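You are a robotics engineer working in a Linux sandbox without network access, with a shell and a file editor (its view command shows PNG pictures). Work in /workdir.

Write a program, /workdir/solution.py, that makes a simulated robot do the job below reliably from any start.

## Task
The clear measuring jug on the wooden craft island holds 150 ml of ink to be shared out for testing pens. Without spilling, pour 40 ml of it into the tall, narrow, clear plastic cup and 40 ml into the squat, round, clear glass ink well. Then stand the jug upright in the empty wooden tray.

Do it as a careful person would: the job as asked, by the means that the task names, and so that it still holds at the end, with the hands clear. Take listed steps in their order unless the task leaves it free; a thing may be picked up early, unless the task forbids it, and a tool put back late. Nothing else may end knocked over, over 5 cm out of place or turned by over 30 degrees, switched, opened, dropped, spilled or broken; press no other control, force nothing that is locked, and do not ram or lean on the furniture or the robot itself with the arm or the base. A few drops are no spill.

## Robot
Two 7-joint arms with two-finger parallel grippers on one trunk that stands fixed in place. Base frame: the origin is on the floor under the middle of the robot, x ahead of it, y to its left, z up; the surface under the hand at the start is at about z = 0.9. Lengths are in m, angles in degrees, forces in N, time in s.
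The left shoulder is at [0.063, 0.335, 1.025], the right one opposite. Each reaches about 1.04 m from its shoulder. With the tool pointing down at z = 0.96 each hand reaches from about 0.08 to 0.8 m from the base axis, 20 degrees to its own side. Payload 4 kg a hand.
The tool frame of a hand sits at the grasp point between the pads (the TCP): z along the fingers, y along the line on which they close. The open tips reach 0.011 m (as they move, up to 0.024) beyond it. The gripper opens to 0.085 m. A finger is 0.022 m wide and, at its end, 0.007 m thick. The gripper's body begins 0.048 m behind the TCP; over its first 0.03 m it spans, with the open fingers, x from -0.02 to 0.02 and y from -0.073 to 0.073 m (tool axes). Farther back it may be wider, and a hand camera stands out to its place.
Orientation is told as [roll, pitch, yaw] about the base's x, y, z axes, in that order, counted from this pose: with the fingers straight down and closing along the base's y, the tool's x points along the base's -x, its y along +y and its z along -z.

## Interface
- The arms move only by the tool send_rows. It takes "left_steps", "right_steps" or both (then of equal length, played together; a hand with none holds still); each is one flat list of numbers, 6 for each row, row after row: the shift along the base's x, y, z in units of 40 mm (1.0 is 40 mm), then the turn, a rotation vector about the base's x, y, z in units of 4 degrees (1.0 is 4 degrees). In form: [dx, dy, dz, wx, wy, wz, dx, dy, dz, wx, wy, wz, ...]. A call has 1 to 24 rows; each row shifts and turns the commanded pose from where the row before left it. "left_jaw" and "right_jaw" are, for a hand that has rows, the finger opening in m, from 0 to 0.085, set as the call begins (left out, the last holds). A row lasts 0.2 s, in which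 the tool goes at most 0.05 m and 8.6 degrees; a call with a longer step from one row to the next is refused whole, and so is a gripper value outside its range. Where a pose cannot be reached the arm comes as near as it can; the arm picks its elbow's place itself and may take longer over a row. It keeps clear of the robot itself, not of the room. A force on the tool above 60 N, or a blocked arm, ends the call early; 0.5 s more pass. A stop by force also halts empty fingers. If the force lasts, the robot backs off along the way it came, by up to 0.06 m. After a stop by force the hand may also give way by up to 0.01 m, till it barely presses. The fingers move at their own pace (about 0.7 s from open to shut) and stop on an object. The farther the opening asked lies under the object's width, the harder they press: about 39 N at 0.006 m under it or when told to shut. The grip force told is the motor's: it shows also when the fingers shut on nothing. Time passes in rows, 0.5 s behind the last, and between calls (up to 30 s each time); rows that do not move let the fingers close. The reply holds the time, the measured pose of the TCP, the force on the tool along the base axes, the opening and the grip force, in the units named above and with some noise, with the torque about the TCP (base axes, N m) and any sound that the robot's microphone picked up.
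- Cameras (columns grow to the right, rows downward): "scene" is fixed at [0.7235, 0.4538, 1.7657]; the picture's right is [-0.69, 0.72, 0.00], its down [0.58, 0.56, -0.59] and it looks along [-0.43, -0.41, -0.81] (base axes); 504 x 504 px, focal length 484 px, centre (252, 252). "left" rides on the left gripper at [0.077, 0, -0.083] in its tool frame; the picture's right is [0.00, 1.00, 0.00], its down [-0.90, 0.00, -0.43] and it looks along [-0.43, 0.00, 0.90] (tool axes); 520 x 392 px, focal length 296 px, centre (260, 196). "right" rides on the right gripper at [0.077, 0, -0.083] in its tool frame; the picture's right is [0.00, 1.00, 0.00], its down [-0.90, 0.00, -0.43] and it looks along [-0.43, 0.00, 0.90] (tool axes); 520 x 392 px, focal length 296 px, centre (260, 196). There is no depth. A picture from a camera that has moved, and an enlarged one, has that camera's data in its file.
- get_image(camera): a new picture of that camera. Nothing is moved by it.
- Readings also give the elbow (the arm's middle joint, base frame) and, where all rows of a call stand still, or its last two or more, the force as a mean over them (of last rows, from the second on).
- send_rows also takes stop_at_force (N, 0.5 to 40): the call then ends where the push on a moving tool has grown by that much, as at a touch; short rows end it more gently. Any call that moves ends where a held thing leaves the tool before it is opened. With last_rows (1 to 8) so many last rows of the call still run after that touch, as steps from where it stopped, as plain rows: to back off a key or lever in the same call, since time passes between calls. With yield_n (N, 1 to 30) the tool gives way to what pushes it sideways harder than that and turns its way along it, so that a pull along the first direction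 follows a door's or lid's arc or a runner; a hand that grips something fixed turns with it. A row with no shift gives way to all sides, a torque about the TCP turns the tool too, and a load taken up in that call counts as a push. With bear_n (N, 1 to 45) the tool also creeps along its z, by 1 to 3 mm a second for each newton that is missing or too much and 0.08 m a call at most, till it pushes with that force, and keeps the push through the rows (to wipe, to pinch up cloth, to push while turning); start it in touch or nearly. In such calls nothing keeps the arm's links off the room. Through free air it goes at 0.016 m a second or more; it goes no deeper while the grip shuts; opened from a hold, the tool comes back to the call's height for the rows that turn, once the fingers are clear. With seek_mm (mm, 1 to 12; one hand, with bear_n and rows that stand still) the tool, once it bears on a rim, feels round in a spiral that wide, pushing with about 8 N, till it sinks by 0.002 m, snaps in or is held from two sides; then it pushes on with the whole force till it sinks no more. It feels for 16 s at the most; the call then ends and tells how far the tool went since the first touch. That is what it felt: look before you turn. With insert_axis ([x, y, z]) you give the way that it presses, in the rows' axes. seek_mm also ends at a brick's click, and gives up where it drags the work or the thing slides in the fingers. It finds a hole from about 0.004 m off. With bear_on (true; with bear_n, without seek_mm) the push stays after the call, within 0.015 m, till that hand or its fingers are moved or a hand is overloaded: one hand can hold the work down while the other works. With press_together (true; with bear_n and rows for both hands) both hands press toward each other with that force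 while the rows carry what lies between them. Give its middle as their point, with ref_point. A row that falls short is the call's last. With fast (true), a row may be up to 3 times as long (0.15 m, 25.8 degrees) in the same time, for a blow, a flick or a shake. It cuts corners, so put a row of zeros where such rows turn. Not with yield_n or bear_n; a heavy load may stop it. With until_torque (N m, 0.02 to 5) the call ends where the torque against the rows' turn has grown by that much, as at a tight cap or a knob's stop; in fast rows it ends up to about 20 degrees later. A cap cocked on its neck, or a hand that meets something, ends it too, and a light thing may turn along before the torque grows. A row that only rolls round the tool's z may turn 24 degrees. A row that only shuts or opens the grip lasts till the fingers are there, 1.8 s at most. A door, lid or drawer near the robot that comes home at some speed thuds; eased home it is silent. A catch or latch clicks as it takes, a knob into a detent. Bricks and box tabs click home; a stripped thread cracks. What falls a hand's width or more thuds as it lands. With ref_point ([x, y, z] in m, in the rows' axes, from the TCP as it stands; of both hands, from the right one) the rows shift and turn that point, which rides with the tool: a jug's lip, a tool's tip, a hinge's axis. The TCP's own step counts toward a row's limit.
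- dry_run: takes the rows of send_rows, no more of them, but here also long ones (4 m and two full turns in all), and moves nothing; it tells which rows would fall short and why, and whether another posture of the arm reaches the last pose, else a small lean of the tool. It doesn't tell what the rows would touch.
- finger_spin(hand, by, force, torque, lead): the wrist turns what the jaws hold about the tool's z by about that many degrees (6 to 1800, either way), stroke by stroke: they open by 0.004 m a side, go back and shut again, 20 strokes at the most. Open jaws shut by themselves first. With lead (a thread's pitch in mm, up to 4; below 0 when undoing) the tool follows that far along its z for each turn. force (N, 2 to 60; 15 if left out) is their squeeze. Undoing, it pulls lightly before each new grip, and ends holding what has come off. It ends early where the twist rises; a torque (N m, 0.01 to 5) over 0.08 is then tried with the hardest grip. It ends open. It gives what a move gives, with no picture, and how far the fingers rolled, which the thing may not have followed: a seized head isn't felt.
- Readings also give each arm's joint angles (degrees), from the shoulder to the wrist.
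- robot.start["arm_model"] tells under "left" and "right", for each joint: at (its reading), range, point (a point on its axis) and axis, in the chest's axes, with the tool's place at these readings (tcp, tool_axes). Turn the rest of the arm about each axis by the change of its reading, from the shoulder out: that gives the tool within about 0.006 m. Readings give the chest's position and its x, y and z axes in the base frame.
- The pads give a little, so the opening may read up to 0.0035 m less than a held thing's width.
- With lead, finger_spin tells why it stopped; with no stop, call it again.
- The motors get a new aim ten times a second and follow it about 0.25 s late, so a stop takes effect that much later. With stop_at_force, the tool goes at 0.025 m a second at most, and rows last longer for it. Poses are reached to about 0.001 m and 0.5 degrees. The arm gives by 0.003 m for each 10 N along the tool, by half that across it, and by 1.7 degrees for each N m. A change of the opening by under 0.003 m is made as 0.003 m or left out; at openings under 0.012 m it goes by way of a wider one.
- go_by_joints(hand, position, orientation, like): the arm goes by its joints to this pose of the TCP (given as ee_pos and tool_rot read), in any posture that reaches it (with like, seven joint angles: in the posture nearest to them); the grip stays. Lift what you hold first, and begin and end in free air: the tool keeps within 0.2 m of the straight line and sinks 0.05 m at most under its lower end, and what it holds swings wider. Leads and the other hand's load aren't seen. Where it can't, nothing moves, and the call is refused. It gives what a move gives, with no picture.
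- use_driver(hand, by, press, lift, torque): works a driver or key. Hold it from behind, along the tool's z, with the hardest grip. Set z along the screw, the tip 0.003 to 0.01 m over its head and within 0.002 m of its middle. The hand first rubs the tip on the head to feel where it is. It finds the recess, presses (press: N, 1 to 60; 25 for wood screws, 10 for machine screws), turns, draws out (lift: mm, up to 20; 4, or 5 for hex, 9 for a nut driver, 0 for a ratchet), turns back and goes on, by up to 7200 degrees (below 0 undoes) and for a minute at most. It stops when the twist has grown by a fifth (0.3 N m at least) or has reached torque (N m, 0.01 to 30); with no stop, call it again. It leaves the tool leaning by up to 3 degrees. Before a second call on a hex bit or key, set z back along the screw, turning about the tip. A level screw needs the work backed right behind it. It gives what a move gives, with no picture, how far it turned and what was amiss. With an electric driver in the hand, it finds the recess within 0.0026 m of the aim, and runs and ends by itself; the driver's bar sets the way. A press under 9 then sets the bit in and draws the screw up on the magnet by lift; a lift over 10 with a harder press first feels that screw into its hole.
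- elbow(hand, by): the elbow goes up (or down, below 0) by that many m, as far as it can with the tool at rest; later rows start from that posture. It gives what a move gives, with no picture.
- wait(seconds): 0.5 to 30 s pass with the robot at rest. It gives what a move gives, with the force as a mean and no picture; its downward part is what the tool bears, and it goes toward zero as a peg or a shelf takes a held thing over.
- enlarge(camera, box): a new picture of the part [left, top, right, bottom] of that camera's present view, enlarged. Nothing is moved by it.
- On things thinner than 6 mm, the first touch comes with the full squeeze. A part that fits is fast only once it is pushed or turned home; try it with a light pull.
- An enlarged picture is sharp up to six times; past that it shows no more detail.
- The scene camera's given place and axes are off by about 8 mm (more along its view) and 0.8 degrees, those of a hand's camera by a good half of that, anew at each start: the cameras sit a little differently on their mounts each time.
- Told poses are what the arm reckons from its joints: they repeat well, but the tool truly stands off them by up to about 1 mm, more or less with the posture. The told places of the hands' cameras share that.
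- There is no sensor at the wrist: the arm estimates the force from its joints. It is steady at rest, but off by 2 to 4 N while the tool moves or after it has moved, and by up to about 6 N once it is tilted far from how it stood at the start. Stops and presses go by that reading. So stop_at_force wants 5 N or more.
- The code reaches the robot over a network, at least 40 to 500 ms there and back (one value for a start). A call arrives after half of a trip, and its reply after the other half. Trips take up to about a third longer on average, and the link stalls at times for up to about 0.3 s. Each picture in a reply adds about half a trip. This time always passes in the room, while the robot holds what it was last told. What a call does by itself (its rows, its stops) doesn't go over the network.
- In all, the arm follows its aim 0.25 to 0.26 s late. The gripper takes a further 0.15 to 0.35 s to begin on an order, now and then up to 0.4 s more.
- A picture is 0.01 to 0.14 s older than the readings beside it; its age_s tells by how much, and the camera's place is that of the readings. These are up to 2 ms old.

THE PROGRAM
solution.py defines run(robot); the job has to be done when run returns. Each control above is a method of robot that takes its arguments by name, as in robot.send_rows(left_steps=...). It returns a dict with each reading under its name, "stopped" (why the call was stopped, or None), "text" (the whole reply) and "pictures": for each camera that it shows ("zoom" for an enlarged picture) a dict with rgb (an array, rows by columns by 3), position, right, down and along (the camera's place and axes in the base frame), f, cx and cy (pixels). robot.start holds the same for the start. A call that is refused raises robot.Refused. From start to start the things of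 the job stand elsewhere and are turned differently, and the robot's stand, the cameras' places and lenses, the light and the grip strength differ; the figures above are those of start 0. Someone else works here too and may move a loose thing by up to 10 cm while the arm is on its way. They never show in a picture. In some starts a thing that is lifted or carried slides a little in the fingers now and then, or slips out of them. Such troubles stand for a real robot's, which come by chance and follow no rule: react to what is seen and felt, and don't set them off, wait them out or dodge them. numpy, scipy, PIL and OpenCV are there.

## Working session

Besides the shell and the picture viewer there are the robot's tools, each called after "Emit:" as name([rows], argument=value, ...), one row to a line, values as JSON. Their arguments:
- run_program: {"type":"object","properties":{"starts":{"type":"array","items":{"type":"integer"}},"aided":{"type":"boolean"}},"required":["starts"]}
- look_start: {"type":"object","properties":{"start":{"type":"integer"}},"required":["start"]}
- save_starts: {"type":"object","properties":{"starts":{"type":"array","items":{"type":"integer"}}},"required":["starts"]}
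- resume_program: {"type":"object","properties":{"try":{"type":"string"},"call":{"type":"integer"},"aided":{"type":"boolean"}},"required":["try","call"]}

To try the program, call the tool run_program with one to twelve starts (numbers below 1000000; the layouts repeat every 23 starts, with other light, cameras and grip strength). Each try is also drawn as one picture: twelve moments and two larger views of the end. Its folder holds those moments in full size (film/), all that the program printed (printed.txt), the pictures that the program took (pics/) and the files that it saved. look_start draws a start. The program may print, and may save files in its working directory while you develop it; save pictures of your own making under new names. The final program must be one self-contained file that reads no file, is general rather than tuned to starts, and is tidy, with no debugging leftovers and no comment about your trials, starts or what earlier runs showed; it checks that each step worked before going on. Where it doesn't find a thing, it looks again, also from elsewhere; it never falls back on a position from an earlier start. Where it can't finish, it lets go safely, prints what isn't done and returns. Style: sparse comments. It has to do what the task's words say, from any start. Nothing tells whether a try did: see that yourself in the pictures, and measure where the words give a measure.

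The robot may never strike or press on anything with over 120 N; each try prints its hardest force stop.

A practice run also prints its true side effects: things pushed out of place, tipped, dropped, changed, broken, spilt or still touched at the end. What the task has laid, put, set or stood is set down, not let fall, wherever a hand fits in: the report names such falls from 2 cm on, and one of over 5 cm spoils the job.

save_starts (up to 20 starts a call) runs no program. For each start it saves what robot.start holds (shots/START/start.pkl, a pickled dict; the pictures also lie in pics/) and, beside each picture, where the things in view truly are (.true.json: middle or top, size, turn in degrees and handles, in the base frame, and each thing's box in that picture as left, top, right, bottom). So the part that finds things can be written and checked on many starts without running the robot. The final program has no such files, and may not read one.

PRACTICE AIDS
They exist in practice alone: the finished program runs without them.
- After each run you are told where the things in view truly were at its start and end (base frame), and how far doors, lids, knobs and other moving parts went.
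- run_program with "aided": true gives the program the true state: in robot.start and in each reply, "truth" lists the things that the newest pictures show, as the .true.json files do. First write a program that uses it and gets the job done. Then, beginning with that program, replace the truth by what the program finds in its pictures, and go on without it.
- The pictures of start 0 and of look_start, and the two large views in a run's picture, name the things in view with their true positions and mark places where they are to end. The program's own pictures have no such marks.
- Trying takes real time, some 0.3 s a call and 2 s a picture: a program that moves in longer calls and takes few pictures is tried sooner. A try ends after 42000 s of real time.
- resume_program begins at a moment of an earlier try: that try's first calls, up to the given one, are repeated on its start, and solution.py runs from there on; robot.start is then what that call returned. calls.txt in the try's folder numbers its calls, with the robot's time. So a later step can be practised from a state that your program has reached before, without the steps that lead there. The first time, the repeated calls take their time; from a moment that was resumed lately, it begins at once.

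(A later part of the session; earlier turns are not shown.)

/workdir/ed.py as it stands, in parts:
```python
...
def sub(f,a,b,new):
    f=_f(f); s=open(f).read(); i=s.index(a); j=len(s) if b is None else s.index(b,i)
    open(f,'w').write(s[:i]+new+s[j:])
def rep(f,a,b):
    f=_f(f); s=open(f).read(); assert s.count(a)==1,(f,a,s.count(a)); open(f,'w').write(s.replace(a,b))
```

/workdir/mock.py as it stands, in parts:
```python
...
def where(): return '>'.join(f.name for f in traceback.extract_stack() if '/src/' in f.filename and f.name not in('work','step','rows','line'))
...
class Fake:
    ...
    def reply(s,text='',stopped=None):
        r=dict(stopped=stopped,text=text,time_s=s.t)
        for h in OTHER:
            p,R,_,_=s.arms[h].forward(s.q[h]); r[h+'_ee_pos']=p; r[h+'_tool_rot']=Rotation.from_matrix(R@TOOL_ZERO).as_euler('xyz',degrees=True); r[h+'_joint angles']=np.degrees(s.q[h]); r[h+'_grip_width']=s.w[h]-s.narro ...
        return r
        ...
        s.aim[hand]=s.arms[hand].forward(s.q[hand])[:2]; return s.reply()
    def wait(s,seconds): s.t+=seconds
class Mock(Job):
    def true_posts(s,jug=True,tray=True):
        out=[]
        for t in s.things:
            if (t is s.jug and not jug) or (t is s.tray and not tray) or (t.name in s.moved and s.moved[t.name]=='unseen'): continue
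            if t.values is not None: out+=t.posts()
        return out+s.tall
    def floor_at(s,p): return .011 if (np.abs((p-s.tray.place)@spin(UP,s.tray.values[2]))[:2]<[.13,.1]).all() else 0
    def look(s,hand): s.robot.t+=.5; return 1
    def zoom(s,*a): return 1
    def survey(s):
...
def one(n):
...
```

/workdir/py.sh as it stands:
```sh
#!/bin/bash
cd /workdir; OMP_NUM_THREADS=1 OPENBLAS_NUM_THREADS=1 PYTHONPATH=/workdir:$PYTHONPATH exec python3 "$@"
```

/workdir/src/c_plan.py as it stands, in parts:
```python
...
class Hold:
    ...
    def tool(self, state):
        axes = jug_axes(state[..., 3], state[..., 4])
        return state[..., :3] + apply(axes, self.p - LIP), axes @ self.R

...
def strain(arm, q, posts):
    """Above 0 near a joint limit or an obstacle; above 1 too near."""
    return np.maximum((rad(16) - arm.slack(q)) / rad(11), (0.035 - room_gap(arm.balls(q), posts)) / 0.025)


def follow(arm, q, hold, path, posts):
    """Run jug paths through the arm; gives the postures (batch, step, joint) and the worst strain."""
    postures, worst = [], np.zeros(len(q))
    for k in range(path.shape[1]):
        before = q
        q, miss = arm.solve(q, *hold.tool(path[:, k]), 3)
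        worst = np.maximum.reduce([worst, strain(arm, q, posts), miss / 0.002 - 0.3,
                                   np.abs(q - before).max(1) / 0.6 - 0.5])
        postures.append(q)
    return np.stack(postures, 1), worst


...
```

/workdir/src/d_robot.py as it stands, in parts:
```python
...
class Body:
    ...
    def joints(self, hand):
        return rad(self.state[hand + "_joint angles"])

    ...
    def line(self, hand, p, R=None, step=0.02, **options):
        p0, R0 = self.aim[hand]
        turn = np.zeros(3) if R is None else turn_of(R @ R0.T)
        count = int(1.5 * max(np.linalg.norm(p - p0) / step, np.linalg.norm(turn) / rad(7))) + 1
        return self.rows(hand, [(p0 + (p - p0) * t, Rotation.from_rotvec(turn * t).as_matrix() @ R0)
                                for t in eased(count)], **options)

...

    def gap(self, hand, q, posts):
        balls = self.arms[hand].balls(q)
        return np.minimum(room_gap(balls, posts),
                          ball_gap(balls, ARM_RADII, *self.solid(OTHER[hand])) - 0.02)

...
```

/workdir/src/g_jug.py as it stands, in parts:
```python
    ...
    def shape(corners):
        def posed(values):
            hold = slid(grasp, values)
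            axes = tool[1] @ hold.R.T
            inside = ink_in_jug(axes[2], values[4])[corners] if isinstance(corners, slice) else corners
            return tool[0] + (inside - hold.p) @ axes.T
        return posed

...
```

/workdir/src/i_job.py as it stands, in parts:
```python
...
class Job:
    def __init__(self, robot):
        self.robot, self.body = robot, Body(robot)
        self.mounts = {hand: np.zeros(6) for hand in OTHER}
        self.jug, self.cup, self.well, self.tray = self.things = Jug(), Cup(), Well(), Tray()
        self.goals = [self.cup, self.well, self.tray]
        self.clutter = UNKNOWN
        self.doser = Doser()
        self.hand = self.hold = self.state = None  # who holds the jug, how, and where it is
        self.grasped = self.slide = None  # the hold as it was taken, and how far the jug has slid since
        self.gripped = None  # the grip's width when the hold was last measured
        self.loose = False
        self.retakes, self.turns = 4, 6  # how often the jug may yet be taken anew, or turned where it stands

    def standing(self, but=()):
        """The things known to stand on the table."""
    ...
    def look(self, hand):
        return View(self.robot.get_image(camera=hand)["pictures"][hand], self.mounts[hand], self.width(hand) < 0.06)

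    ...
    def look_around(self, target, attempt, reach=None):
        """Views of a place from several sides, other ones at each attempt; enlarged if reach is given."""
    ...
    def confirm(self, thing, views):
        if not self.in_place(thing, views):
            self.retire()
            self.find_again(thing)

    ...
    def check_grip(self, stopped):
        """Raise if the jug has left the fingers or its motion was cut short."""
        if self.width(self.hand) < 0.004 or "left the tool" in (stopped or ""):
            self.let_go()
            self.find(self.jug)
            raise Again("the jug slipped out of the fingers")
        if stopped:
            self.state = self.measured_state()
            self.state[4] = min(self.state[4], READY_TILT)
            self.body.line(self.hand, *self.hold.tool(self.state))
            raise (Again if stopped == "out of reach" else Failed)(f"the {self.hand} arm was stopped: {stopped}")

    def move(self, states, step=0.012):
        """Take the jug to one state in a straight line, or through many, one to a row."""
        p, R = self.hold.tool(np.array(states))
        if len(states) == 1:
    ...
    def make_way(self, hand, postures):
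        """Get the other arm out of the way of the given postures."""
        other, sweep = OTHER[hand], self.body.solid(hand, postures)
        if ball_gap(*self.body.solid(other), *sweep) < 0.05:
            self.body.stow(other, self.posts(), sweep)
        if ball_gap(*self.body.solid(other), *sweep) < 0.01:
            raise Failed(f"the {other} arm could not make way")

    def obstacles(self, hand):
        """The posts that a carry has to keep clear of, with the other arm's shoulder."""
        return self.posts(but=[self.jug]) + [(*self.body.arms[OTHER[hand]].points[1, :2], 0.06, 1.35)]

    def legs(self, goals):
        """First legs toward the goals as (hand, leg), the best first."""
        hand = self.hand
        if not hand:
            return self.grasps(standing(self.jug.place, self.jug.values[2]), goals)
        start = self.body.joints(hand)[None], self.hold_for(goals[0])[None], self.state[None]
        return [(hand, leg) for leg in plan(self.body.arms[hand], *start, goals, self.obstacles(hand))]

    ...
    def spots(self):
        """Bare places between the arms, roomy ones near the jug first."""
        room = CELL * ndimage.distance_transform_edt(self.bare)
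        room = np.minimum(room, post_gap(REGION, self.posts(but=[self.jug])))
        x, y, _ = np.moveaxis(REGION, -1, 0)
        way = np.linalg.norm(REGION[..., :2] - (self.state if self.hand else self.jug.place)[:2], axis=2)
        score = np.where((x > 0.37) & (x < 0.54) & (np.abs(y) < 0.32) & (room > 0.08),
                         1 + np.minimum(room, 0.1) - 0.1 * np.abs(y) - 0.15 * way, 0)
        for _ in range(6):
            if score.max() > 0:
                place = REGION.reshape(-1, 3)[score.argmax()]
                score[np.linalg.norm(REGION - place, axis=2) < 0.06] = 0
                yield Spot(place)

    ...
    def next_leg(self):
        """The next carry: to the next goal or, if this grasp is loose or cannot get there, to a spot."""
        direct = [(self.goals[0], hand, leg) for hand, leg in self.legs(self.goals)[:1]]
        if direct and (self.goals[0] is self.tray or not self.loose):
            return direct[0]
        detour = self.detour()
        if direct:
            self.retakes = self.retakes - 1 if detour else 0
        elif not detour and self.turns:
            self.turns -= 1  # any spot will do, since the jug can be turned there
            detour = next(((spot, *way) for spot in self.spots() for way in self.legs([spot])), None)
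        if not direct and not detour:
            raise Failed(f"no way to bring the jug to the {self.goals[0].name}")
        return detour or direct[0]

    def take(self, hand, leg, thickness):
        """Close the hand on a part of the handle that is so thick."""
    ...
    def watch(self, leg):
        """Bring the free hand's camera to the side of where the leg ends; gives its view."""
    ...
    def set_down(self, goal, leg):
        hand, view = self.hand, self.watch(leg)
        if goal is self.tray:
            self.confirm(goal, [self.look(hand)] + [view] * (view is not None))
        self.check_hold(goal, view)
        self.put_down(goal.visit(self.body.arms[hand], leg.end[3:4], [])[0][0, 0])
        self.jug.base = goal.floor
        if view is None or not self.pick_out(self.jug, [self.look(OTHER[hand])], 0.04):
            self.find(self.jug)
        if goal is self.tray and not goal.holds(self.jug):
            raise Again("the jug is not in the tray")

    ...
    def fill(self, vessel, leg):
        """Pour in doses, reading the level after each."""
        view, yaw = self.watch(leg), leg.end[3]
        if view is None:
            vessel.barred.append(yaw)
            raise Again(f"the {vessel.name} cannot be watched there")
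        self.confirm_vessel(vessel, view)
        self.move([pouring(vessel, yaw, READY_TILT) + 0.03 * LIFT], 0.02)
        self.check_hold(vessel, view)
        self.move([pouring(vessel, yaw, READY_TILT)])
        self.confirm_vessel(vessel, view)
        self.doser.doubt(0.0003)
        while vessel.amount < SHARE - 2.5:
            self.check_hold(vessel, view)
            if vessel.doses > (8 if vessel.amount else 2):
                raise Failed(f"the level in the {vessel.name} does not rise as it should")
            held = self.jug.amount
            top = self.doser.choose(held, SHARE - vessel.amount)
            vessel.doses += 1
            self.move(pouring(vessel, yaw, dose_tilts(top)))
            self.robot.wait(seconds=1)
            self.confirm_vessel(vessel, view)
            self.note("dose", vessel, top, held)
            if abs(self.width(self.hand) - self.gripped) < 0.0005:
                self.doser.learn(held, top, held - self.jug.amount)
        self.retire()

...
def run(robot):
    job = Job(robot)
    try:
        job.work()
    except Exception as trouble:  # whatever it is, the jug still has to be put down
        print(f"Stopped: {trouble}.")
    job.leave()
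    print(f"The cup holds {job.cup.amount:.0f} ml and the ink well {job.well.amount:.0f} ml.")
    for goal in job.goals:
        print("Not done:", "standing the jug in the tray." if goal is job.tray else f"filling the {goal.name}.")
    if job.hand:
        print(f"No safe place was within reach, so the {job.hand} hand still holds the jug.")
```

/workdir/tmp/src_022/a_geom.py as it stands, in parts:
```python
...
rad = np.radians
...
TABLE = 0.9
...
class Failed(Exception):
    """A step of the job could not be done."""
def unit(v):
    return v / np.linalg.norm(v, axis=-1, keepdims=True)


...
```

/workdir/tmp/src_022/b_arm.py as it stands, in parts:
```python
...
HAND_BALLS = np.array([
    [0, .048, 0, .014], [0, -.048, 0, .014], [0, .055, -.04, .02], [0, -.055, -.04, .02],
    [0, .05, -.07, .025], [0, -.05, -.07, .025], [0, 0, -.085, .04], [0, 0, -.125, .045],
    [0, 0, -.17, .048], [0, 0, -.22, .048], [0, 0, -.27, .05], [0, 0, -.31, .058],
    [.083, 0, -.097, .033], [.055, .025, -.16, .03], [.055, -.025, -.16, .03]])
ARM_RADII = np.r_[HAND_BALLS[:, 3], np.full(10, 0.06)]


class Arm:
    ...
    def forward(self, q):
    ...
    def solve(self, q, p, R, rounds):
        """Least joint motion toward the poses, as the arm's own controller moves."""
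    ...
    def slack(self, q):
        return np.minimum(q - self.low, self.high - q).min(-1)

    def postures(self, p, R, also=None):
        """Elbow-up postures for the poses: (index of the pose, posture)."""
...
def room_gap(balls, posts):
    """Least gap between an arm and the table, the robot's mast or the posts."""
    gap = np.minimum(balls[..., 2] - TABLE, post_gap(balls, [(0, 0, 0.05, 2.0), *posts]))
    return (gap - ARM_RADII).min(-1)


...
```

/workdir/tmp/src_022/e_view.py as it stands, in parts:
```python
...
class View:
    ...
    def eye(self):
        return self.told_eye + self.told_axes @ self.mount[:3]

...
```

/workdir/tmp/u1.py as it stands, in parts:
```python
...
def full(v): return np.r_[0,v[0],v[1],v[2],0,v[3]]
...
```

```bash
cd /workdir && cat src/e_view.py src/g_jug.py; cat build.sh devjob.py dev.py final.py
```

```text
# ---------------------------------------------------------------- cameras

class View:
    """One picture from a hand's camera; mount is that camera's error, shared by all its pictures."""

    def __init__(self, picture, mount, shut=False):
        self.rgb, self.mount, self.shut = picture["rgb"], mount, shut
        self.f, self.centre = picture["f"], np.array([picture["cx"], picture["cy"]]) - 0.5
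        self.told_eye = np.array(picture["position"])
        self.told_axes = Rotation.from_matrix(np.c_[picture["right"], picture["down"], picture["along"]]).as_matrix()
        self.log = np.log(self.rgb.astype(np.float32) + 12)

    @property
    def eye(self):
        return self.told_eye + self.told_axes @ self.mount[:3]

    @property
    def axes(self):
        return self.told_axes @ cv2.Rodrigues(self.mount[3:])[0]

    def project(self, points):
        d = (points - self.eye) @ self.axes
        return self.centre + self.f * d[..., :2] / np.maximum(d[..., 2:], 0.01)

    def back(self, pixels, z):
        ray = np.concatenate([(pixels - self.centre) / self.f, np.ones_like(pixels[..., :1])], -1) @ self.axes.T
        return self.eye + ray * (z - self.eye[2]) / ray[..., 2:]

    def scale(self, point):
        """Pixels to the metre at a point."""
        return self.f / max((point - self.eye) @ self.axes[:, 2], 0.01)

    def shows(self, pixels, margin=2):
        """Whether the pixels are in the picture and clear of the fingers."""
        x, y = np.moveaxis((pixels - self.centre) / self.f, -1, 0)
        inside = (pixels > margin) & (pixels < np.array(self.rgb.shape[1::-1]) - 1 - margin)
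        clear = (np.abs(x) > 0.16) & (y < 0.23 + 0.6 * np.abs(x)) if self.shut else np.abs(x) < 0.27
        return inside.all(-1) & ((y < 0.11) | clear)


def sample(image, pixels):
    pixels = np.asarray(pixels, np.float32)
    flat = pixels.reshape(-1, pixels.shape[-2], 2)
    values = cv2.remap(image, flat, None, cv2.INTER_LINEAR, borderMode=cv2.BORDER_REPLICATE)
    return values.reshape(pixels.shape[:-1] + image.shape[2:])


def blur(image, sigma):
    return cv2.GaussianBlur(image, (0, 0), sigma)


def grid(xs, ys, z=TABLE):
    return np.stack(np.broadcast_arrays(xs[:, None], ys[None, :], z), -1)


def grain_matches(a, b, search):
    """Cells of one flattened picture of the table and the cells of another that show the same grain."""
    (image_a, seen_a), (image_b, seen_b) = a, b
    half, pairs = 15, []
    reach = half + search
    for i, j in np.argwhere((seen_a & seen_b)[::16, ::16]) * 16:
        if min(i, j, image_a.shape[0] - 1 - i, image_a.shape[1] - 1 - j) < reach:
            continue
        score = cv2.matchTemplate(image_b[i - reach:i + reach + 1, j - reach:j + reach + 1],
                                  image_a[i - half:i + half + 1, j - half:j + half + 1], cv2.TM_CCOEFF_NORMED)
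        _, best, _, (x, y) = cv2.minMaxLoc(score)
        if best < 0.75 or not (0 < x < 2 * search and 0 < y < 2 * search):
            continue
        c = score[y - 1:y + 2, x - 1:x + 2]
        mixed = (c[2, 2] + c[0, 0] - c[2, 0] - c[0, 2]) / 4
        curve = np.array([[c[2, 1] + c[0, 1] - 2 * best, mixed], [mixed, c[1, 2] + c[1, 0] - 2 * best]])
        if np.linalg.eigvalsh(curve)[1] < -0.01:
            nudge = -np.linalg.solve(curve, [c[2, 1] - c[0, 1], c[1, 2] - c[1, 0]]) / 2
            pairs.append([[i, j], np.array([i + y, j + x]) - search + np.clip(nudge, -1, 1)])
    return np.array(pairs, float)


def calibrate(views, mounts):
    """Correct the mounts until all views agree on the table's grain; gives the disagreement left."""
    cell, corner = 0.0015, np.array([0.2, -0.55])
    table = grid(corner[0] + cell * np.arange(440), corner[1] + cell * np.arange(760))
    spread = np.tile([0.004, 0.004, 0.008, 0.008, 0.008, 0.008], len(mounts))

    def flatten(view):
        pixels, grey = view.project(table), view.log.mean(2)
        flat = sample(grey, pixels)
        seen = view.shows(pixels) & (flat > np.log(55)) & (unit(view.eye - table)[..., 2] > 0.4)
        return blur(flat, 0.9) - blur(flat, 4), ndimage.minimum_filter(seen, 33)

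    def misfit(x):
        for mount, values in zip(mounts, (x * spread).reshape(-1, 6)):
            mount[:] = values
        gaps = [(a.back(in_a, TABLE) - b.back(in_b, TABLE))[:, :2].ravel() for a, b, in_a, in_b in matches]
        return np.concatenate(gaps + [x * 0.0005]) / 0.0005

    for search in (16, 5, 3):
        flats, matches = [flatten(view) for view in views], []
        for i, a in enumerate(views):
            for j, b in enumerate(views[:i]):
                pairs = grain_matches(flats[i], flats[j], search)
                if len(pairs) > 3:
                    points = np.dstack([corner + cell * pairs, np.full(pairs.shape[:2], TABLE)])
                    matches.append((a, b, a.project(points[:, 0]), b.project(points[:, 1])))
        if sum(len(match[2]) for match in matches) < 60:
            return np.inf
        fit = least_squares(misfit, np.concatenate(mounts) / spread, loss="soft_l1" if search > 5 else "cauchy")
        left = np.median(np.abs(misfit(fit.x))) * 0.0005
    return left


# ---------------------------------------------------------------- the jug and its ink

CIRCLE = heading(np.arange(48) * np.pi / 24)
SQUARE = np.array([[1, 1, 0], [-1, 1, 0], [-1, -1, 0], [1, -1, 0]], float)
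AROUND = np.arange(72) * np.pi / 36
SPOUT = np.exp(-((AROUND - np.pi) / 0.294) ** 2)[:, None]
FLOOR, BORE, TAPER = 0.0035, 0.0474, 0.072
MARK_HEIGHTS = np.array([0.021, 0.037, 0.0524, 0.0674, 0.0815, 0.0954, 0.1086, 0.1215])
MARK_SPANS = np.tile([[247.5, 257.5], [247.5, 265]], (4, 1))  # degrees from the handle


def loop(count):
    return np.c_[np.arange(count), np.roll(np.arange(count), -1)]


def handle_piece(*sections):
    """Corners of an oval tube; a section is (x, z, slant, size)."""
    a, b, _ = CIRCLE[::3].T
    return np.vstack([[x, 0, z] + size * np.c_[0.0052 * a * np.cos(slant), 0.011 * b, 0.0052 * a * np.sin(slant)]
                      for x, z, slant, size in sections])


def on_wall(degrees, z):
    return heading(rad(degrees)) * (0.0512 + 0.0608 * z)[..., None] + UP * z[..., None]


RIM = heading(AROUND) * (0.0588 + 0.0124 * SPOUT) + UP * (0.145 - 0.001 * SPOUT)
MARKS = on_wall(MARK_SPANS, MARK_HEIGHTS[:, None]).reshape(-1, 3)
HANDLE_BAR = handle_piece((0.093, 0.0305, 0, 0.5), (0.093, 0.0355, 0, 1), (0.0958, 0.118, 0, 1))
HANDLE_TOP = handle_piece((0.06, YOKE[2], 1.57, 1.02), (0.08, YOKE[2], 1.57, 1.02))
HANDLE_BEND = np.vstack([HANDLE_TOP, handle_piece((0.091, 0.13, 0.79, 1), (0.0958, 0.118, 0, 1))])
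JUG_LINES = [(RIM, loop(72), line_cue), (MARKS, np.arange(16).reshape(8, 2), red_cue)]


def amount_under(tilt, level):
    """How much the tilted jug holds up to a level, counted from its origin."""
    z = np.linspace(FLOOR, 0.145, 142, endpoint=False) + 0.0005
    tilt, level, radius = np.asarray(tilt)[..., None], np.asarray(level)[..., None], BORE + TAPER * z
    c = np.clip((z * np.cos(tilt) - level) / (radius * np.maximum(np.sin(tilt), 0.01)), -1, 1)
    return 1000 * (radius ** 2 * (np.arccos(c) - c * np.sqrt(1 - c * c))).sum(-1)


def ink_in_jug(up, amount):
    """Corners of the ink in the jug's frame, in which up is the vertical."""
    slant, levels = max(np.hypot(up[0], up[1]), 1e-6), np.linspace(-0.05, 0.04, 46)
    level = np.interp(amount, amount_under(np.arcsin(slant), levels), levels)
    arc = np.linspace(-1, 1, 32) * np.arccos(np.clip((FLOOR * up[2] - level) / (slant * BORE), -1, 1))
    z = (level + slant * BORE * np.cos(arc)) / (up[2] - slant * TAPER * np.cos(arc))
    z = np.r_[np.clip(z, FLOOR, 0.145), np.full(32, FLOOR)][:, None]
    return np.tile(heading(arc + np.arctan2(-up[1], -up[0])), (2, 1)) * (BORE + TAPER * z) + UP * z


def slid(grasp, slide):
    """The hold after the jug has shifted along its y and z, rolled between the pads and twisted about its handle."""
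    back = (spin([1, 0, 0], slide[2]) @ spin(UP, slide[3])).T
    return Hold(BAR + back @ (grasp.p - BAR - [0, slide[0], slide[1]]), back @ grasp.R)


def measure_slide(views, grasp, tool, slide, amount):
    """How far the jug has slid since the grasp, from the holder's view and any other, and the match."""
    def shape(corners):
        def posed(values):
            hold = slid(grasp, values)
            axes = tool[1] @ hold.R.T
            inside = ink_in_jug(axes[2], values[4])[corners] if isinstance(corners, slice) else corners
            return tool[0] + (inside - hold.p) @ axes.T
        return posed

    lines = [(shape(corners), lines, cue) for corners, lines, cue in JUG_LINES] + [(shape(slice(64)), None, ink_cue)]
    handle = [(shape(HANDLE_TOP), None, cue, views[:1]) for cue in (line_cue, dark_cue)]
    parts = 2 * lines + [(shape(slice(32)), None, ink_cue)] + handle
    guess, spread = np.r_[slide * [1, 0, 1, 1], amount], np.array([0.005, 0.001, 0.08, 0.03, 6])
    starts = [guess] + [np.r_[slide[0] + y, 0, slide[2] + roll, twist, amount]
                        for y in (-0.005, 0.008) for roll, twist in ((-0.12, -0.035), (0.12, 0.045))]
    found = [fit(parts, views, guess, spread, (0.004, 0.002, 0.001), 0.002, start) for start in starts]
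    values, match = fit(parts, views, strongest(found), spread * 0.3, (0.001, 0.0006), 0.001)
    return values[:4], match


def dose_tilts(top):
    """The jug's tilt row by row: up to top, a moment there, and back."""
    return READY_TILT + (top - READY_TILT) * np.r_[eased(10), 1, 1, 1 - eased(7)]


class Doser:
    """Chooses how far to tip the jug, and learns from each dose how high the ink must stand over the lip to run."""

    tops = rad(np.arange(64, 83, 0.05))
    heads = np.arange(0.002, 0.015, 0.0001)

    def __init__(self):
        tilts = rad(np.arange(50, 84))
        rooms = amount_under(tilts, LIP[0] * np.sin(tilts) + LIP[2] * np.cos(tilts) + self.heads[:, None])
        swings = np.transpose([np.interp(np.arange(5, 16, 0.25), range(19), dose_tilts(top)) for top in self.tops])
        self.rooms = np.stack([np.interp(swings, tilts, room) for room in rooms], 1)
        self.belief = np.exp(-0.5 * ((self.heads - 0.0081) / 0.0007) ** 2)

    def flows(self, amount):
        """What leaves the jug for each head and each top: the lip acts as a weir."""
        left = amount
        for room in self.rooms:
            left = left - 0.00038 * np.maximum(left - room, 0) ** 2
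        return amount - left

    def doubt(self, spread):
        self.belief = ndimage.gaussian_filter1d(self.belief, spread / 0.0001, mode="constant")

    def choose(self, amount, missing):
        """The top tilt for the next dose; the last dose is kept small, as small ones come out truer."""
        share = np.cumsum(self.belief) / self.belief.sum()
        most, likely = self.flows(amount)[np.searchsorted(share, [0.1, 0.5])]
        wanted = missing if missing < 15 else min(missing - 9, 19)
        return self.tops[max(np.count_nonzero((most <= missing + 3) & (likely <= wanted)) - 1, 0)]

    def learn(self, amount, top, poured):
        flows = self.flows(amount)[:, np.searchsorted(self.tops, top)]
        self.belief = self.belief / self.belief.sum() * (1 + ((flows - poured) / 2) ** 2) ** -3
        self.doubt(0.0002)
#!/bin/bash
cd /workdir; cat src/*.py dev.py devjob.py "$@" > solution.py; python3 -c "import ast;ast.parse(open('solution.py').read())" && python3 -m pyflakes solution.py 2>/dev/null | head
import os, traceback
NAMES={'jug':'measuring jug','cup':'pen cup','ink well':'ink well','tray':'finished work tray'}
def _tv(T,th):
    t=T.get(NAMES[th.name])
    if t is None: return None
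    y=rad(t['yaw']); c=np.array(t['centre'])-(.0135*heading(y) if th.name=='jug' else 0); return np.r_[c[:2],y]
def _err(x,T,th):
    tv=_tv(T,th)
    if x is None or tv is None: return '-'
    d=x-tv; per={'jug':360,'cup':90,'ink well':1e-9,'tray':180}[th.name]
    return '%.0f,%.0f,%.0f'%(d[0]*1000,d[1]*1000,(np.degrees(d[2])+per/2)%per-per/2)
def true_hold(T,tool):
    t=T['measuring jug']; c=np.array(t['centre']); h=np.array(t['handles'][0]); return c,h,t['tilt']
class Dev(Job):
    def truth(s):
        T={}
        for e in s.robot.log:
            for t in e[2].get('truth',[]): T[t['name']]=t
        return T
    def note(s,kind,*a):
        T=s.truth(); t=s.body.state['time_s']; r=s.robot
        rec=dict(hand=s.hand,hold=None if s.hold is None else (s.hold.p,s.hold.R),state=s.state,amount=s.jug.amount,mounts={h:m.copy() for h,m in s.mounts.items()},
                 values={th.name:th.values for th in s.things},bias=float(1e4*s.doser.belief@s.doser.heads/s.doser.belief.sum()),slide=s.slide,grasped=None if s.grasped is None else (s.grasped.p,s.grasped.R),vamount={th.name:th.amount for th in (s.cup,s.well)})
        if kind in('search','confirm'): txt='%s %s m%.2f'%(a[0].name[-4:],_err(a[1],T,a[0]),a[2]); rec.update(name=a[0].name,x=a[1])
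        elif kind=='hold':
            p,R=s.body.pose(s.hand); A=R@a[0].R.T; c=p+A@(np.array([.0135,0,.0725])-a[0].p); j=T.get('measuring jug')
            txt='y%.0f z%.0f r%.0f t%.1f m%.2f tilt %.1f'%(*a[1][:2]*1e3,*np.degrees(a[1][2:4]),a[2],np.degrees(np.arccos(A[2,2])))
            if j: txt+='/%d e%s%s'%(j['tilt'],((c-j['centre'])@A*1000).round().astype(int),((p+A@(np.array([.0935,0,.08])-a[0].p)-j['handles'][0])@A*1000).round().astype(int))
            txt+=' w%.1f'%(1000*s.body.state[s.hand+'_grip_width']); rec.update(new=(a[0].p,a[0].R),V=a[1],match=a[2])
        elif kind=='dose': txt='%.2f V%.0f +%.1f now %.1f b%.0f'%(np.degrees(a[1]),a[2],a[2]-s.jug.amount,a[0].amount,rec['bias']); rec.update(name=a[0].name,top=a[1],held=a[2],now=a[0].amount)
        elif kind=='leg': txt='%s %s r%d c%.1f'%(a[0].name[-4:],a[1],a[2].reach,a[2].cost)
        else: txt=' '.join(str(x.round(4) if hasattr(x,'round') else x)[:50] for x in a)
        r.log.append(('note:'+kind,rec,{})); s.out.write('%.0f %s %s\n'%(t,kind,txt)); s.out.flush()
def run(robot):
    r=Logged(robot); n=int(os.getcwd().split('start')[-1]); 
    if 'vary' in globals(): vary(n)
    j=Dev(r); j.out=open('notes.txt','w')
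    try:
        try: j.work()
        except (Failed,robot.Refused) as e: print('STOPPED',e); j.out.write(traceback.format_exc())
        j.leave(); print('left',[g.name for g in j.goals],round(j.cup.amount,1),round(j.well.amount,1))
    except Exception: print(traceback.format_exc().strip().split("\n")[-1][-150:]); j.out.write(traceback.format_exc())
    finally: print(j.body.state['time_s']); r.save()
import pickle as _pk, time as _time
class Logged:
    def __init__(s,robot):
        s._r=robot; s.start=robot.start; s.Refused=robot.Refused; s.log=[('start',{},robot.start)]; s.tag=''; s.t0=_time.time()
    def __getattr__(s,n):
        f=getattr(s._r,n)
        def g(**k):
            t=_time.time()
            try: r=f(**k)
            except s.Refused as e: s.log.append(('refused:'+n,k,{'text':'REFUSED '+str(e)})); raise
            r['_real']=_time.time()-t; s.log.append((n+':'+str(s.tag),k,r)); return r
        return g
    def save(s): _pk.dump(s.log,open('log.pkl','wb'))
import glob,re,ast
s='\n\n\n'.join(open(f).read().strip('\n') for f in sorted(glob.glob('/workdir/src/*.py')))+'\n'
s=s.replace('    def note(self, *args):\n        pass\n\n','')
s=re.sub(r'^ *self\.note\(.*\)\n','',s,flags=re.M)
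assert 'note' not in s
ast.parse(s); open('/workdir/solution.py','w').write(s)
names=re.findall(r'[A-Za-z_]\w*',s)
import collections; C=collections.Counter(names)
defs=set(re.findall(r'(?:def|class) (\w+)',s))|set(re.findall(r'\b[A-Z][A-Z_]{2,}\b',s))|set(re.findall(r'self\.(\w+)',s))
print('once:',[d for d in defs if C[d]==1],'lines',s.count('\n'),'long',[(i+1,len(l)) for i,l in enumerate(s.split('\n')) if len(l)>120])
```

```bash
cd /workdir && cat ed.py && cat > tmp/e30.py <<'EOF'
from ed import *
rep('b_arm','''ARM_RADII = np.r_[HAND_BALLS[:, 3], np.full(10, 0.06)]
''','''ARM_RADII = np.r_[HAND_BALLS[:, 3], np.full(10, 0.06)]
ELBOW = len(HAND_BALLS) + 5  # which ball covers the elbow
''')
rep('c_plan','''    """Above 0 near a joint limit or an obstacle; above 1 too near."""
    return np.maximum((rad(16) - arm.slack(q)) / rad(11), (0.035 - room_gap(arm.balls(q), posts)) / 0.025)
''','''    """Above 0 near a joint limit or an obstacle, or with the elbow low; above 1 too much so."""
    balls = arm.balls(q)
    return np.maximum.reduce([(rad(16) - arm.slack(q)) / rad(11), (0.035 - room_gap(balls, posts)) / 0.025,
                              (TABLE + 0.23 - balls[..., ELBOW, 2]) / 0.09])
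''')
rep('c_plan','''    postures, worst = [], np.zeros(len(q))
    for k in range(path.shape[1]):
        before = q
        q, miss = arm.solve(q, *hold.tool(path[:, k]), 3)
        worst = np.maximum.reduce([worst, strain(arm, q, posts), miss / 0.002 - 0.3,
''','''    postures, worst = [], np.zeros(len(q))
    excess = np.maximum(strain(arm, q, posts) - 0.9, 0)  # a strained start is borne if it soon eases
    for k in range(path.shape[1]):
        before = q
        q, miss = arm.solve(q, *hold.tool(path[:, k]), 3)
        worst = np.maximum.reduce([worst, strain(arm, q, posts) - excess * min(max(2 - k / 4, 0), 1), miss / 0.002 - 0.3,
''')
rep('d_robot','''    def gap(self, hand, q, posts):
''','''    def lift_elbow(self, hand):
        """Raise the elbow if it has sunk toward the table."""
        height = self.state[hand + "_elbow"][2] - TABLE
        if height < 0.16:
            self.state = self.robot.elbow(hand=hand, by=0.25 - height)

    def gap(self, hand, q, posts):
''')
rep('i_job','''        self.retakes, self.turns = 4, 6  # how often the jug may yet be taken anew, or turned where it stands
''','''        self.retakes, self.turns = 4, 6  # how often the jug may yet be taken anew, or turned where it stands
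        self.stops = 0  # how often the arm that holds it has met something
''')
rep('i_job','''            self.body.line(self.hand, *self.hold.tool(self.state))
            raise (Again if stopped == "out of reach" else Failed)(f"the {self.hand} arm was stopped: {stopped}")
''','''            self.body.line(self.hand, *self.hold.tool(self.state))
        self.body.lift_elbow(self.hand)
        if stopped:
            self.stops += stopped != "out of reach"
            raise (Again if self.stops < 3 else Failed)(f"the {self.hand} arm was stopped: {stopped}")
''')
rep('i_job','''        hand, view = self.hand, self.watch(leg)
        if goal is self.tray:
            self.confirm(goal, [self.look(hand)] + [view] * (view is not None))
''','''        hand, view = self.hand, self.watch(leg)
        if goal is self.tray:
            self.confirm(goal, [self.look(hand)] + ([view] if view else self.look_around(goal.place, 0)))
        if not view:
            self.make_way(hand, leg.postures[15:])
''')
rep('i_job','''        if view is None:
            vessel.barred.append(yaw)
''','''        if view is None or vessel.doubts > 2:
            vessel.barred.append(yaw)
            vessel.doubts = min(vessel.doubts, 1)
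''')
EOF
./py.sh tmp/e30.py; grep -n "check_grip" src/*.py; grep -n "def fit" -A45 src/f_fit.py
```

```text
import os
def _f(f): return f if os.path.exists(f) else '/workdir/src/%s.py'%f
def sub(f,a,b,new):
    f=_f(f); s=open(f).read(); i=s.index(a); j=len(s) if b is None else s.index(b,i)
    open(f,'w').write(s[:i]+new+s[j:])
def rep(f,a,b):
    f=_f(f); s=open(f).read(); assert s.count(a)==1,(f,a,s.count(a)); open(f,'w').write(s.replace(a,b))
src/i_job.py:188:    def check_grip(self, stopped):
src/i_job.py:207:            self.check_grip(self.body.line(self.hand, p[0], R[0], step))
src/i_job.py:209:            self.check_grip(self.body.rows(self.hand, zip(p, R)))
src/i_job.py:389:        self.check_grip(None)
95:def fit(parts, views, guess, spread, finenesses, prior=0.0, start=None):
96-    """The values near guess at which the parts match the views best, and the match.
97-
98-    A part is (shape, lines, cue), and may name after these the only views that it is sought in."""
99-    random = np.random.default_rng(0)
100-    guess, spread = np.asarray(guess, float), np.asarray(spread, float)
101-    values, width, match = guess if start is None else start, spread, 0.0
102-    for fineness in finenesses:
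103-        found = [evidence(view, part[:3], values, width, fineness)
104-                 for view in views for part in parts if len(part) < 4 or view in part[3]]
105-        found = [item for item in found if item[2] > 0.25]
106-        if not found:
107-            return guess, 0.0
108-        middle, cover = np.zeros(len(guess)), np.eye(len(guess))
109-        for _ in range(6 + len(guess)):
110-            tries = np.vstack([middle, random.multivariate_normal(middle, cover, 15 * len(guess) ** 2)])
111-            scores = 0
112-            for strength, shifts, weight in found:
113-                at = np.clip(tries @ shifts.T + strength.shape[1] // 2, 0, strength.shape[1] - 1.001)
114-                rows, low = np.arange(len(strength)), at.astype(int)
115-                between = strength[rows, low] * (low + 1 - at) + strength[rows, low + 1] * (at - low)
116-                scores = scores + weight * between.mean(1)
117-            scores = scores / (sum(item[2] for item in found) + 0.3 * len(parts))
118-            scores -= prior * (((values + tries * width - guess) / spread) ** 2).sum(1)
119-            best = tries[np.argsort(-scores)[:len(tries) // 10]]
120-            cover = 0.3 * cover + 0.7 * (best - middle).T @ (best - middle) / len(best)
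121-            middle, match = best.mean(0), scores.max()
122-        values, width = values + middle * width, width * 0.4
123-    return values, match
124-
125-
126-def strongest(fits):
127-    return max(fits, key=lambda item: item[1])[0]
```

```bash
cd /workdir && cat > tmp/e31.py <<'EOF'
from ed import *
rep('c_plan','''        worst = np.maximum.reduce([worst, strain(arm, q, posts) - excess * min(max(2 - k / 4, 0), 1), miss / 0.002 - 0.3,
                                   np.abs(q - before).max(1) / 0.6 - 0.5])
''','''        worst = np.maximum.reduce([worst, strain(arm, q, posts) - excess * np.clip(2 - k / 4, 0, 1),
                                   miss / 0.002 - 0.3, np.abs(q - before).max(1) / 0.6 - 0.5])
''')
rep('i_job','''        print("Not done:", "standing the jug in the tray." if goal is job.tray else f"filling the {goal.name}.")
''','''        step = "standing the jug in the tray" if goal is job.tray else f"filling the {goal.name}"
        print(f"Not done, or not seen to be done: {step}.")
''')
rep('mock.py','''            p,R,_,_=s.arms[h].forward(s.q[h]); r[h+'_ee_pos']=p;''','''            p,R,pts,_=s.arms[h].forward(s.q[h]); r[h+'_elbow']=pts[3]; r[h+'_ee_pos']=p;''')
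rep('mock.py','''    def wait(s,seconds): s.t+=seconds
''','''    def wait(s,seconds): s.t+=seconds
    def elbow(s,hand,by):
        a=s.arms[hand]; q=s.q[hand]; p,R,pts,_=a.forward(q); goal=pts[3,2]+by; s.job.log.append('ELBOW%.2f'%pts[3,2])
        for _ in range(60):
            z=a.forward(q)[2][3,2]
            if z>goal: break
            g=np.array([a.forward(q+1e-3*e)[2][3,2]-z for e in np.eye(7)])*1e3; n,m=a.solve((q+.1*unit(g))[None],p[None],R[None],4)
            if m[0]>5e-4: break
            q=n[0]
        s.q[hand]=q; return s.reply()
''')
EOF
./py.sh tmp/e31.py; timeout 570 ./py.sh mock.py "range(46)" 2>&1 | cut -c1-220
```

```text
0 ok cupR0:2 cup3 b70 well2 b125 tray1 noside  0.68 -0.22  0.55  1.62 mv: t187 cpu14  
1 ok cupL24:3 cup3 b125 well2 b125 tray1  0.66 -0.31  0.43  1.27 mv: t163 cpu16  
2 ok turnL90 cupL0:3 cup3 b125 well2 b125 tray1  0.83 -0.3   0.82  1.44 mv: t214 cpu35  
3 ok turnL-65 cupL0:3 cup3 b125 well2 b125 tray1  0.68 -0.31  0.51  1.62 mv: t205 cpu30  
4 ok turnL-25 cupL0:3 cup3 b125 well2 b125 tray1  0.59 -0.27  0.62  1.29 mv: t197 cpu19  
5 ok cupL0:3 cup3 b125 well2 b125 tray1  0.88 -0.31  0.64  1.35 mv: t158 cpu11  
6 ok cupL0:1 cup1 b125 spot1 wellL24:2 well2 b140 tray1  0.66 -0.28  0.8   1.71 mv: t214 cpu33  
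7 ok cupR0:3 cup3 b70 well2 b70 tray1 noside  0.72 -0.17  0.62  1.54 mv: t180 cpu15  
8 ok turnL-90 cupL0:3 cup3 b90 well2 b125 tray1  0.91 -0.22  0.75  1.47 mv: t206 cpu33  
9 ok cupL0:3 cup3 b125 well2 b125 tray1  0.76 -0.29  0.6   1.66 mv: t156 cpu11  
10 ok turnL90 cupL0:3 cup3 b125 well2 b125 tray1  0.7  -0.14  0.72  1.37 mv: t202 cpu24  
11 ok cupR0:3 cup3 b125 well2 noside well1 noside spot1 wellL0:2 well2 b125 tray1  0.85 -0.21  0.51  1.71 mv: t244 cpu23  ['the ink well cannot be watched ther', 'the ink well cannot be watched ther']
12 ok cupR0:3 cup3 b70 well2 b125 tray1  0.81 -0.28  0.55  1.33 mv: t158 cpu13  
13 ok cupL0:3 cup3 b125 well2 b125 tray1  0.86 -0.31  0.46  1.35 mv: t157 cpu13  
14 ok cupL0:3 cup3 b125 well2 b125 tray1  0.78 -0.3   0.59  1.58 mv: t154 cpu14  
15 ok cupL0:3 cup3 b125 well2 b125 tray1  0.66 -0.23  0.77  1.52 mv: t157 cpu12  
16 ok turnL90 cupL0:3 cup3 b125 well2 b125 tray1  0.82 -0.18  0.77  1.51 mv: t210 cpu39  
17 ok cupL0:3 cup3 b125 well2 b125 tray1  0.92 -0.2   0.53  1.57 mv: t162 cpu17  
18 ok cupL0:3 cup3 b108 well2 b125 tray1  0.76 -0.21  0.99  1.61 mv: t161 cpu13  
19 ok turnL25 cupL0:3 cup3 b125 well2 b125 tray1  0.76 -0.25  0.67  1.55 mv: t199 cpu29  
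20 ok turnL-90 cupL0:3 cup3 b125 well2 b125 tray1  0.86 -0.23  0.66  1.29 mv: t203 cpu23  
21 ok cupL0:3 cup3 b125 well2 b125 tray1  0.74 -0.29  0.91  1.46 mv: t157 cpu11  
22 ok turnL90 cupL0:3 cup3 b90 well2 b125 tray1  0.88 -0.15  0.53  1.44 mv: t204 cpu28  
23 ok cupR0:2 cupR0:3 cup2 b70 ~3 well1 b125 ~13 spot1 wellL0:2 well2 b125 tray1  0.73 -0.22  0.55  1.58 mv:jug t287 cpu24  ['the jug is 0.082 m from where it wa']
24 ok cupL24:3 cup3 b125 well2 b125 well2 b108 tray1  0.61 -0.31  0.43  1.3  mv:ink  t181 cpu17  ['the ink well is 0.080 m from where ']
25 ok turnL90 cupL0:3 cup3 b125 well2 b125 tray1 tray1  0.85 -0.29  0.82  1.44 mv:tray t231 cpu33  ['the tray is 0.061 m from where it w']
26 ok turnL-65 cupL0:3 cup3 b125 well2 b125 tray1  0.68 -0.31  0.51  1.62 mv: t205 cpu26  
27 ok turnL-25 cupL0:3 cup3 b125 ~8 cup3 b125 well2 b125 ~-5 well2 b125 tray1  0.59 -0.27  0.67  1.27 mv:jug t220 cpu24  ['the jug is 0.066 m from where it wa']
28 ok cupL0:3 cup3 b125 ~2 well2 b125 tray1 tray1  0.88 -0.31  0.64  1.35 mv:tray t175 cpu13  ['the tray is 0.054 m from where it w']
29 ok cupL0:1 cup1 b125 spot1 wellL24:2 well2 b140 tray1  0.66 -0.28  0.8   1.71 mv: t214 cpu27  
30 ok cupR0:3 cupR0:3 cup3 b70 well2 b70 tray1 noside  0.72 -0.17  0.63  1.54 mv:jug t216 cpu17  ['the jug is 0.071 m from where it wa']
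31 ok turnL-90 cupL0:3 cup3 b90 ~4 ~10 well1 b125 tray1 tray1 ~14  0.9  -0.19  0.75  1.47 mv:tray t227 cpu31  ['the tray is 0.061 m from where it w']
32 ok cupL0:3 cup3 b125 well2 b125 tray1  0.76 -0.29  0.6   1.66 mv: t156 cpu9  
33 ok turnL90 cupL0:3 cup3 b125 well2 b125 tray1  0.7  -0.14  0.72  1.37 mv: t202 cpu22  
34 ok cupR0:3 cupR0:3 cup3 b125 well2 noside well1 noside spot1 wellL0:2 well2 b125 tray1  0.85 -0.21  0.51  1.71 mv:jug t278 cpu30  ['the jug is 0.094 m from where it wa', 'the ink well cannot be watched ther', 'the ink
35 ok cupR0:3 cupR0:3 cup3 b70 well2 b125 tray1  0.81 -0.28  0.77  1.33 mv:jug t195 cpu24  ['the jug is 0.073 m from where it wa']
36 ok cupL0:3 cup3 b125 well2 b125 well2 b125 tray1  0.86 -0.24  0.44  1.39 mv:ink  t175 cpu19  ['the ink well is 0.076 m from where ']
37 ok cupL0:3 cupL0:3 cup3 b125 well2 b125 ~4 tray1 ~-5 tray1  0.77 -0.3   0.62  1.58 mv:jug t197 cpu23  ['the jug is 0.083 m from where it wa']
38 FAILED no way to bring the jug to the tray cupL0:3 cup3 b125 cup2 b125 well1 b125  0.66 -0.23  0.77  1.52 mv:cup t144 cpu17  ['the cup is 0.062 m from where it wa']
39 ok turnL90 cupL0:3 cup3 b125 ~-6 cup3 b125 ~7 cup2 b125 well1 b125 tray1  0.77 -0.19  0.77  1.51 mv: t238 cpu45  
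40 ok cupL0:3 cup3 b125 ~-7 cup3 b125 well2 b125 ~-16 spot1 ~-20 wellL0:2 well2 b125 ~0 tray1 tray1  0.9  -0.17  0.51  1.57 mv:tray t258 cpu38  ['the tray is 0.069 m from where it w']
41 ok cupL0:3 cup3 b108 ~3 well2 b125 tray1 tray1 ~2  0.76 -0.21  0.99  1.61 mv:tray t178 cpu15  ['the tray is 0.099 m from where it w']
42 ok turnL25 turnL25 cupL0:3 cup3 b125 ~-9 cup3 b125 ~-15 spot1 cupL0:3 cup3 b125 well2 b125 ~6 well2 b140 tray1  0.82 -0.24  0.77  1.3  mv:jug t328 cpu75  ['the jug is 0.072 m from where it wa']
43 ok turnL-90 cupL0:3 cup3 b125 ~-4 well2 b125 tray1 tray1 ~-8  0.82 -0.19  0.66  1.29 mv:tray t220 cpu31  ['the tray is 0.064 m from where it w']
44 ok cupL0:3 cup3 b125 well2 b125 tray1  0.74 -0.29  0.91  1.46 mv: t157 cpu12  
45 ok turnL90 cupL0:3 cup3 b90 well2 b125 tray1  0.88 -0.15  0.53  1.44 mv: t204 cpu31  
failed 1 of 46
```

```bash
cd /workdir && cat > tmp/h3.py <<'EOF'
import mock
from mock import *
old=Mock.next_leg
def nl(s):
    try: return old(s)
    except Failed:
        h=s.hand; a=s.body.arms[h]; q=s.body.joints(h); print(h,np.degrees(q).round(),a.forward(q)[2][3].round(2),'strain',strain(a,q,s.obstacles(h)),'state',s.state.round(2),[ (t.name,t.values.round(2)) for t in s.things],file=sys.stderr)
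        q0=s.robot.q[h].copy()
        for by in(.05,.1,.2,.3):
            s.robot.q[h]=q0.copy(); s.body.state=s.robot.elbow(h,by); q=s.body.joints(h)
            print(by,np.degrees(q).round(),a.forward(q)[2][3].round(2),len(s.legs(s.goals)),[len(s.legs([p])) for p in s.spots()],file=sys.stderr)
        raise
Mock.next_leg=nl
print(one(int(sys.argv[1])))
EOF
./py.sh tmp/h3.py 38
```

```text
(38, 'FAILED no way to bring the jug to the tray', "FAILED no way to bring the jug to the tray cupL0:3 cup3 b125 cup2 b125 well1 b125 ELBOW1.31 ELBOW1.31 ELBOW1.31 ELBOW1.31  0.66 -0.23  0.77  1.52 mv:cup t169 cpu20  ['the cup is 0.062 m from where it wa']")left [145. -48. 112. 102.  50. -24.  47.] [0.32 0.5  1.31] strain -1.1919999999999964 state [ 0.61 -0.05  1.08  0.72  0.87] [('jug', array([0.4 , 0.21, 0.19])), ('cup', array([ 0.47,  0.03, -1.88])), ('ink well', array([ 0.6 , -0.06,  2.5 ])), ('tray', array([ 0.4 , -0.24, -1.75]))]
0.05 [154. -37. 133. 101.  58. -37.  27.] [0.29 0.43 1.36] 0 [6]
0.1 [167. -32. 156. 101.  59. -48.  16.] [0.28 0.36 1.38] 0 [5]
0.2 [167. -32. 156. 101.  59. -48.  16.] [0.28 0.36 1.38] 0 [5]
0.3 [167. -32. 156. 101.  59. -48.  16.] [0.28 0.36 1.38] 0 [5]
```

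```bash
cd /workdir && cat > tmp/e32.py <<'EOF'
from ed import *
rep('i_job','''        score = np.where((x > 0.37) & (x < 0.54) & (np.abs(y) < 0.32) & (room > 0.08),
                         1 + np.minimum(room, 0.1) - 0.1 * np.abs(y) - 0.15 * way, 0)
''','''        awkward = np.maximum(0.37 - x, 0) + np.maximum(np.abs(y) - 0.32, 0)
        score = np.where((x > 0.31) & (x < 0.54) & (np.abs(y) < 0.42) & (room > 0.08),
                         1 + np.minimum(room, 0.1) - 0.1 * np.abs(y) - 0.15 * way - 3 * awkward, 0)
''')
rep('i_job','''        if not direct and not detour:
            raise Failed(f"no way to bring the jug to the {self.goals[0].name}")
        return detour or direct[0]
''','''        if not direct and not detour:
            trouble = Again if self.hand and self.body.lift_elbow(self.hand, 0.6) else Failed
            raise trouble(f"no way to bring the jug to the {self.goals[0].name}")
        return detour or direct[0]
''')
sub('d_robot','    def lift_elbow','    def gap(','''    def lift_elbow(self, hand, least=0.16):
        """Raise the elbow if it is not that high over the table; tells whether it rose."""
        before = self.state[hand + "_elbow"][2]
        if before < TABLE + least:
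            self.state = self.robot.elbow(hand=hand, by=0.1)
        return self.state[hand + "_elbow"][2] > before + 0.02

''')
EOF
./py.sh tmp/e32.py; ./py.sh tmp/h3.py 38; timeout 560 ./py.sh mock.py "range(46,100)" q 2>&1 | cut -c1-250
```

```text
< truncated: earlier output is in /tmp/bash_jobs.1000/c4436b3fc8cc/stdout >
u56  ['the cup is 0.089 m from where it wa']
49 ok cupL0:3 cup3 b125 well2 b125 well2 b125 ~6 well2 b125 tray1  0.74 -0.25  1.04  1.46 mv:ink  t198 cpu17  ['the ink well is 0.062 m from where ']
51 ok cupL24:3 cupL0:3 cup3 noside cup3 noside cup3 b125 well2 b125 tray1  0.9  -0.31  0.52  1.39 mv:jug t207 cpu30  ['the jug is 0.087 m from where it wa', 'the cup cannot be watched there.', 'the cup cannot be watched there.']
52 ok cupL0:1 cup1 b140 cup1 b125 spot1 turnL120 wellR0:2 well2 b125 tray1  0.88 -0.25  0.82  1.72 mv:cup t283 cpu57  ['the cup is 0.054 m from where it wa']
53 ok cupL0:3 cupL0:3 cup3 b125 ~5 well2 b125 ~-4 well2 b125 tray1  0.93 -0.31  0.64  1.5  mv:jug t219 cpu21  ['the jug is 0.090 m from where it wa']
54 ok cupL0:3 cup3 b125 cup3 b108 ~0 ~14 spot1 cupL0:3 cup3 b108 ~-14 spot1 cupL0:3 cup3 b108 ~3 well2 b125 ~0 ~5 well1 b140 ~11 well1 b140 tray1  0.9  -0.21  0.74  1.41 mv:cup t338 cpu54  ['the cup is 0.050 m from where it wa']
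55 ok cupL24:3 cup3 b125 well2 b108 ~8 well2 b90 tray1 tray1  0.63 -0.29  0.66  1.27 mv:tray t185 cpu16  ['the tray is 0.078 m from where it w']
56 ok turnL-120 cupL0:3 cup3 b125 well2 b125 tray1 tray1  0.66 -0.22  0.58  1.53 mv:tray t222 cpu22  ['the tray is 0.081 m from where it w']
57 ok turnL90 cupL0:3 cup3 b125 spot1 cupR0:3 cup3 b108 ~-5 well1 b125 ~-4 spot1 trayL0:1 tray1  0.88 -0.21  0.78  1.66 mv:cup t341 cpu79  ['the cup is 0.050 m from where it wa']
59 ok cupL12:3 cupL12:3 cup3 b125 well2 b125 tray1  0.8  -0.31  0.43  1.53 mv:jug t204 cpu24  ['the jug is 0.053 m from where it wa']
60 ok cupL0:3 cup3 b125 well2 b125 well2 b125 ~2 ~-5 well2 b125 ~-12 well2 b125 tray1  0.84 -0.25  0.55  1.58 mv:ink  t206 cpu16  ['the ink well is 0.060 m from where ']
61 ok turnL120 cupL0:3 cup3 b125 cup3 b125 ~3 ~-1 ~7 cup2 b140 well1 b125 tray1  0.81 -0.23  0.64  1.55 mv:cup t238 cpu33  ['the cup is 0.085 m from where it wa']
63 ok cupL0:3 cup3 b125 cup3 b125 well2 b125 tray1  0.82 -0.31  0.51  1.48 mv:cup t174 cpu18  ['the cup is 0.066 m from where it wa']
64 ok cupR0:3 cup3 b70 well2 noside well2 b125 well2 b125 tray1  0.76 -0.26  0.73  1.63 mv:ink  t194 cpu18  ['the ink well cannot be watched ther', 'the ink well is 0.067 m from where ']
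65 ok turnL90 nohandleview cupL0:3 cup3 b125 cup3 b125 well2 b125 ~3 tray1  0.77 -0.21  0.55  1.89 mv:cup t209 cpu33  ['the cup is 0.075 m from where it wa']
66 ok turnL25 nohandleview turnL25 nohandleview cupL0:3 cup3 b125 well2 b125 ~4 tray1  0.84 -0.25  0.54  1.27 mv:jug t214 cpu30  ['the jug is 0.064 m from where it wa']
68 ok cupR0:2 cupR0:3 cup3 b125 ~-5 well2 b125 ~-4 spot1 wellL0:2 well2 b125 ~-11 well2 b125 ~-12 tray1  0.88 -0.26  0.69  1.73 mv:jug t312 cpu30  ['the jug is 0.077 m from where it wa']
70 FAILED no way to bring the jug to the cup cupR12:3 cup3 b108 ~5 ~15 ELBOW1.25 ELBOW1.36 ELBOW1.43  0.63 -0.28  0.55  1.33 mv: t79 cpu15  ['no way to bring the jug to the cup.', 'no way to bring the jug to the cup.']
71 ok cupL0:3 cup3 b125 ~-7 cup2 b125 well1 b125 ~-2 well2 b125 tray1 tray1 ~-9  0.85 -0.2   0.8   1.41 mv:tray t216 cpu20  ['the tray is 0.085 m from where it w']
73 ok cupR0:3 cup3 b125 well2 b125 tray1 spot1 trayL0:1 tray1  0.75 -0.22  0.61  1.7  mv:tray t238 cpu22  ['the tray is 0.097 m from where it w']
74 ok cupL0:3 cup3 b125 cup3 b125 well2 b125 ~3 tray1  0.87 -0.31  0.75  1.28 mv:cup t176 cpu12  ['the cup is 0.094 m from where it wa']
75 ok turnL90 cupR0:3 cup3 b70 well2 b125 tray1 ELBOW1.17 spot1 trayL0:1 tray1  0.75 -0.18  0.56  1.68 mv:tray t289 cpu61  ['the tray is 0.068 m from where it w', 'no way to bring the jug to the tray']
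76 ok cupL0:3 cup3 b125 well2 b125 tray1 tray1  0.93 -0.31  0.77  1.38 mv:tray t181 cpu12  ['the tray is 0.079 m from where it w']
77 ok cupR0:2 cup2 b125 well1 b90 spot1 trayL24:1 tray1 tray1  0.83 -0.18  0.51  1.66 mv:tray t243 cpu50  ['the tray is 0.091 m from where it w']
79 ok cupL0:1 cup1 b125 cup1 b125 spot1 turnL-65 wellR0:2 well2 b90 tray1  0.85 -0.2   0.69  1.62 mv:cup t273 cpu67  ['the cup 
Still running in the background as job /tmp/bash_jobs.1000/c4436b3fc8cc (pid 10725).
```

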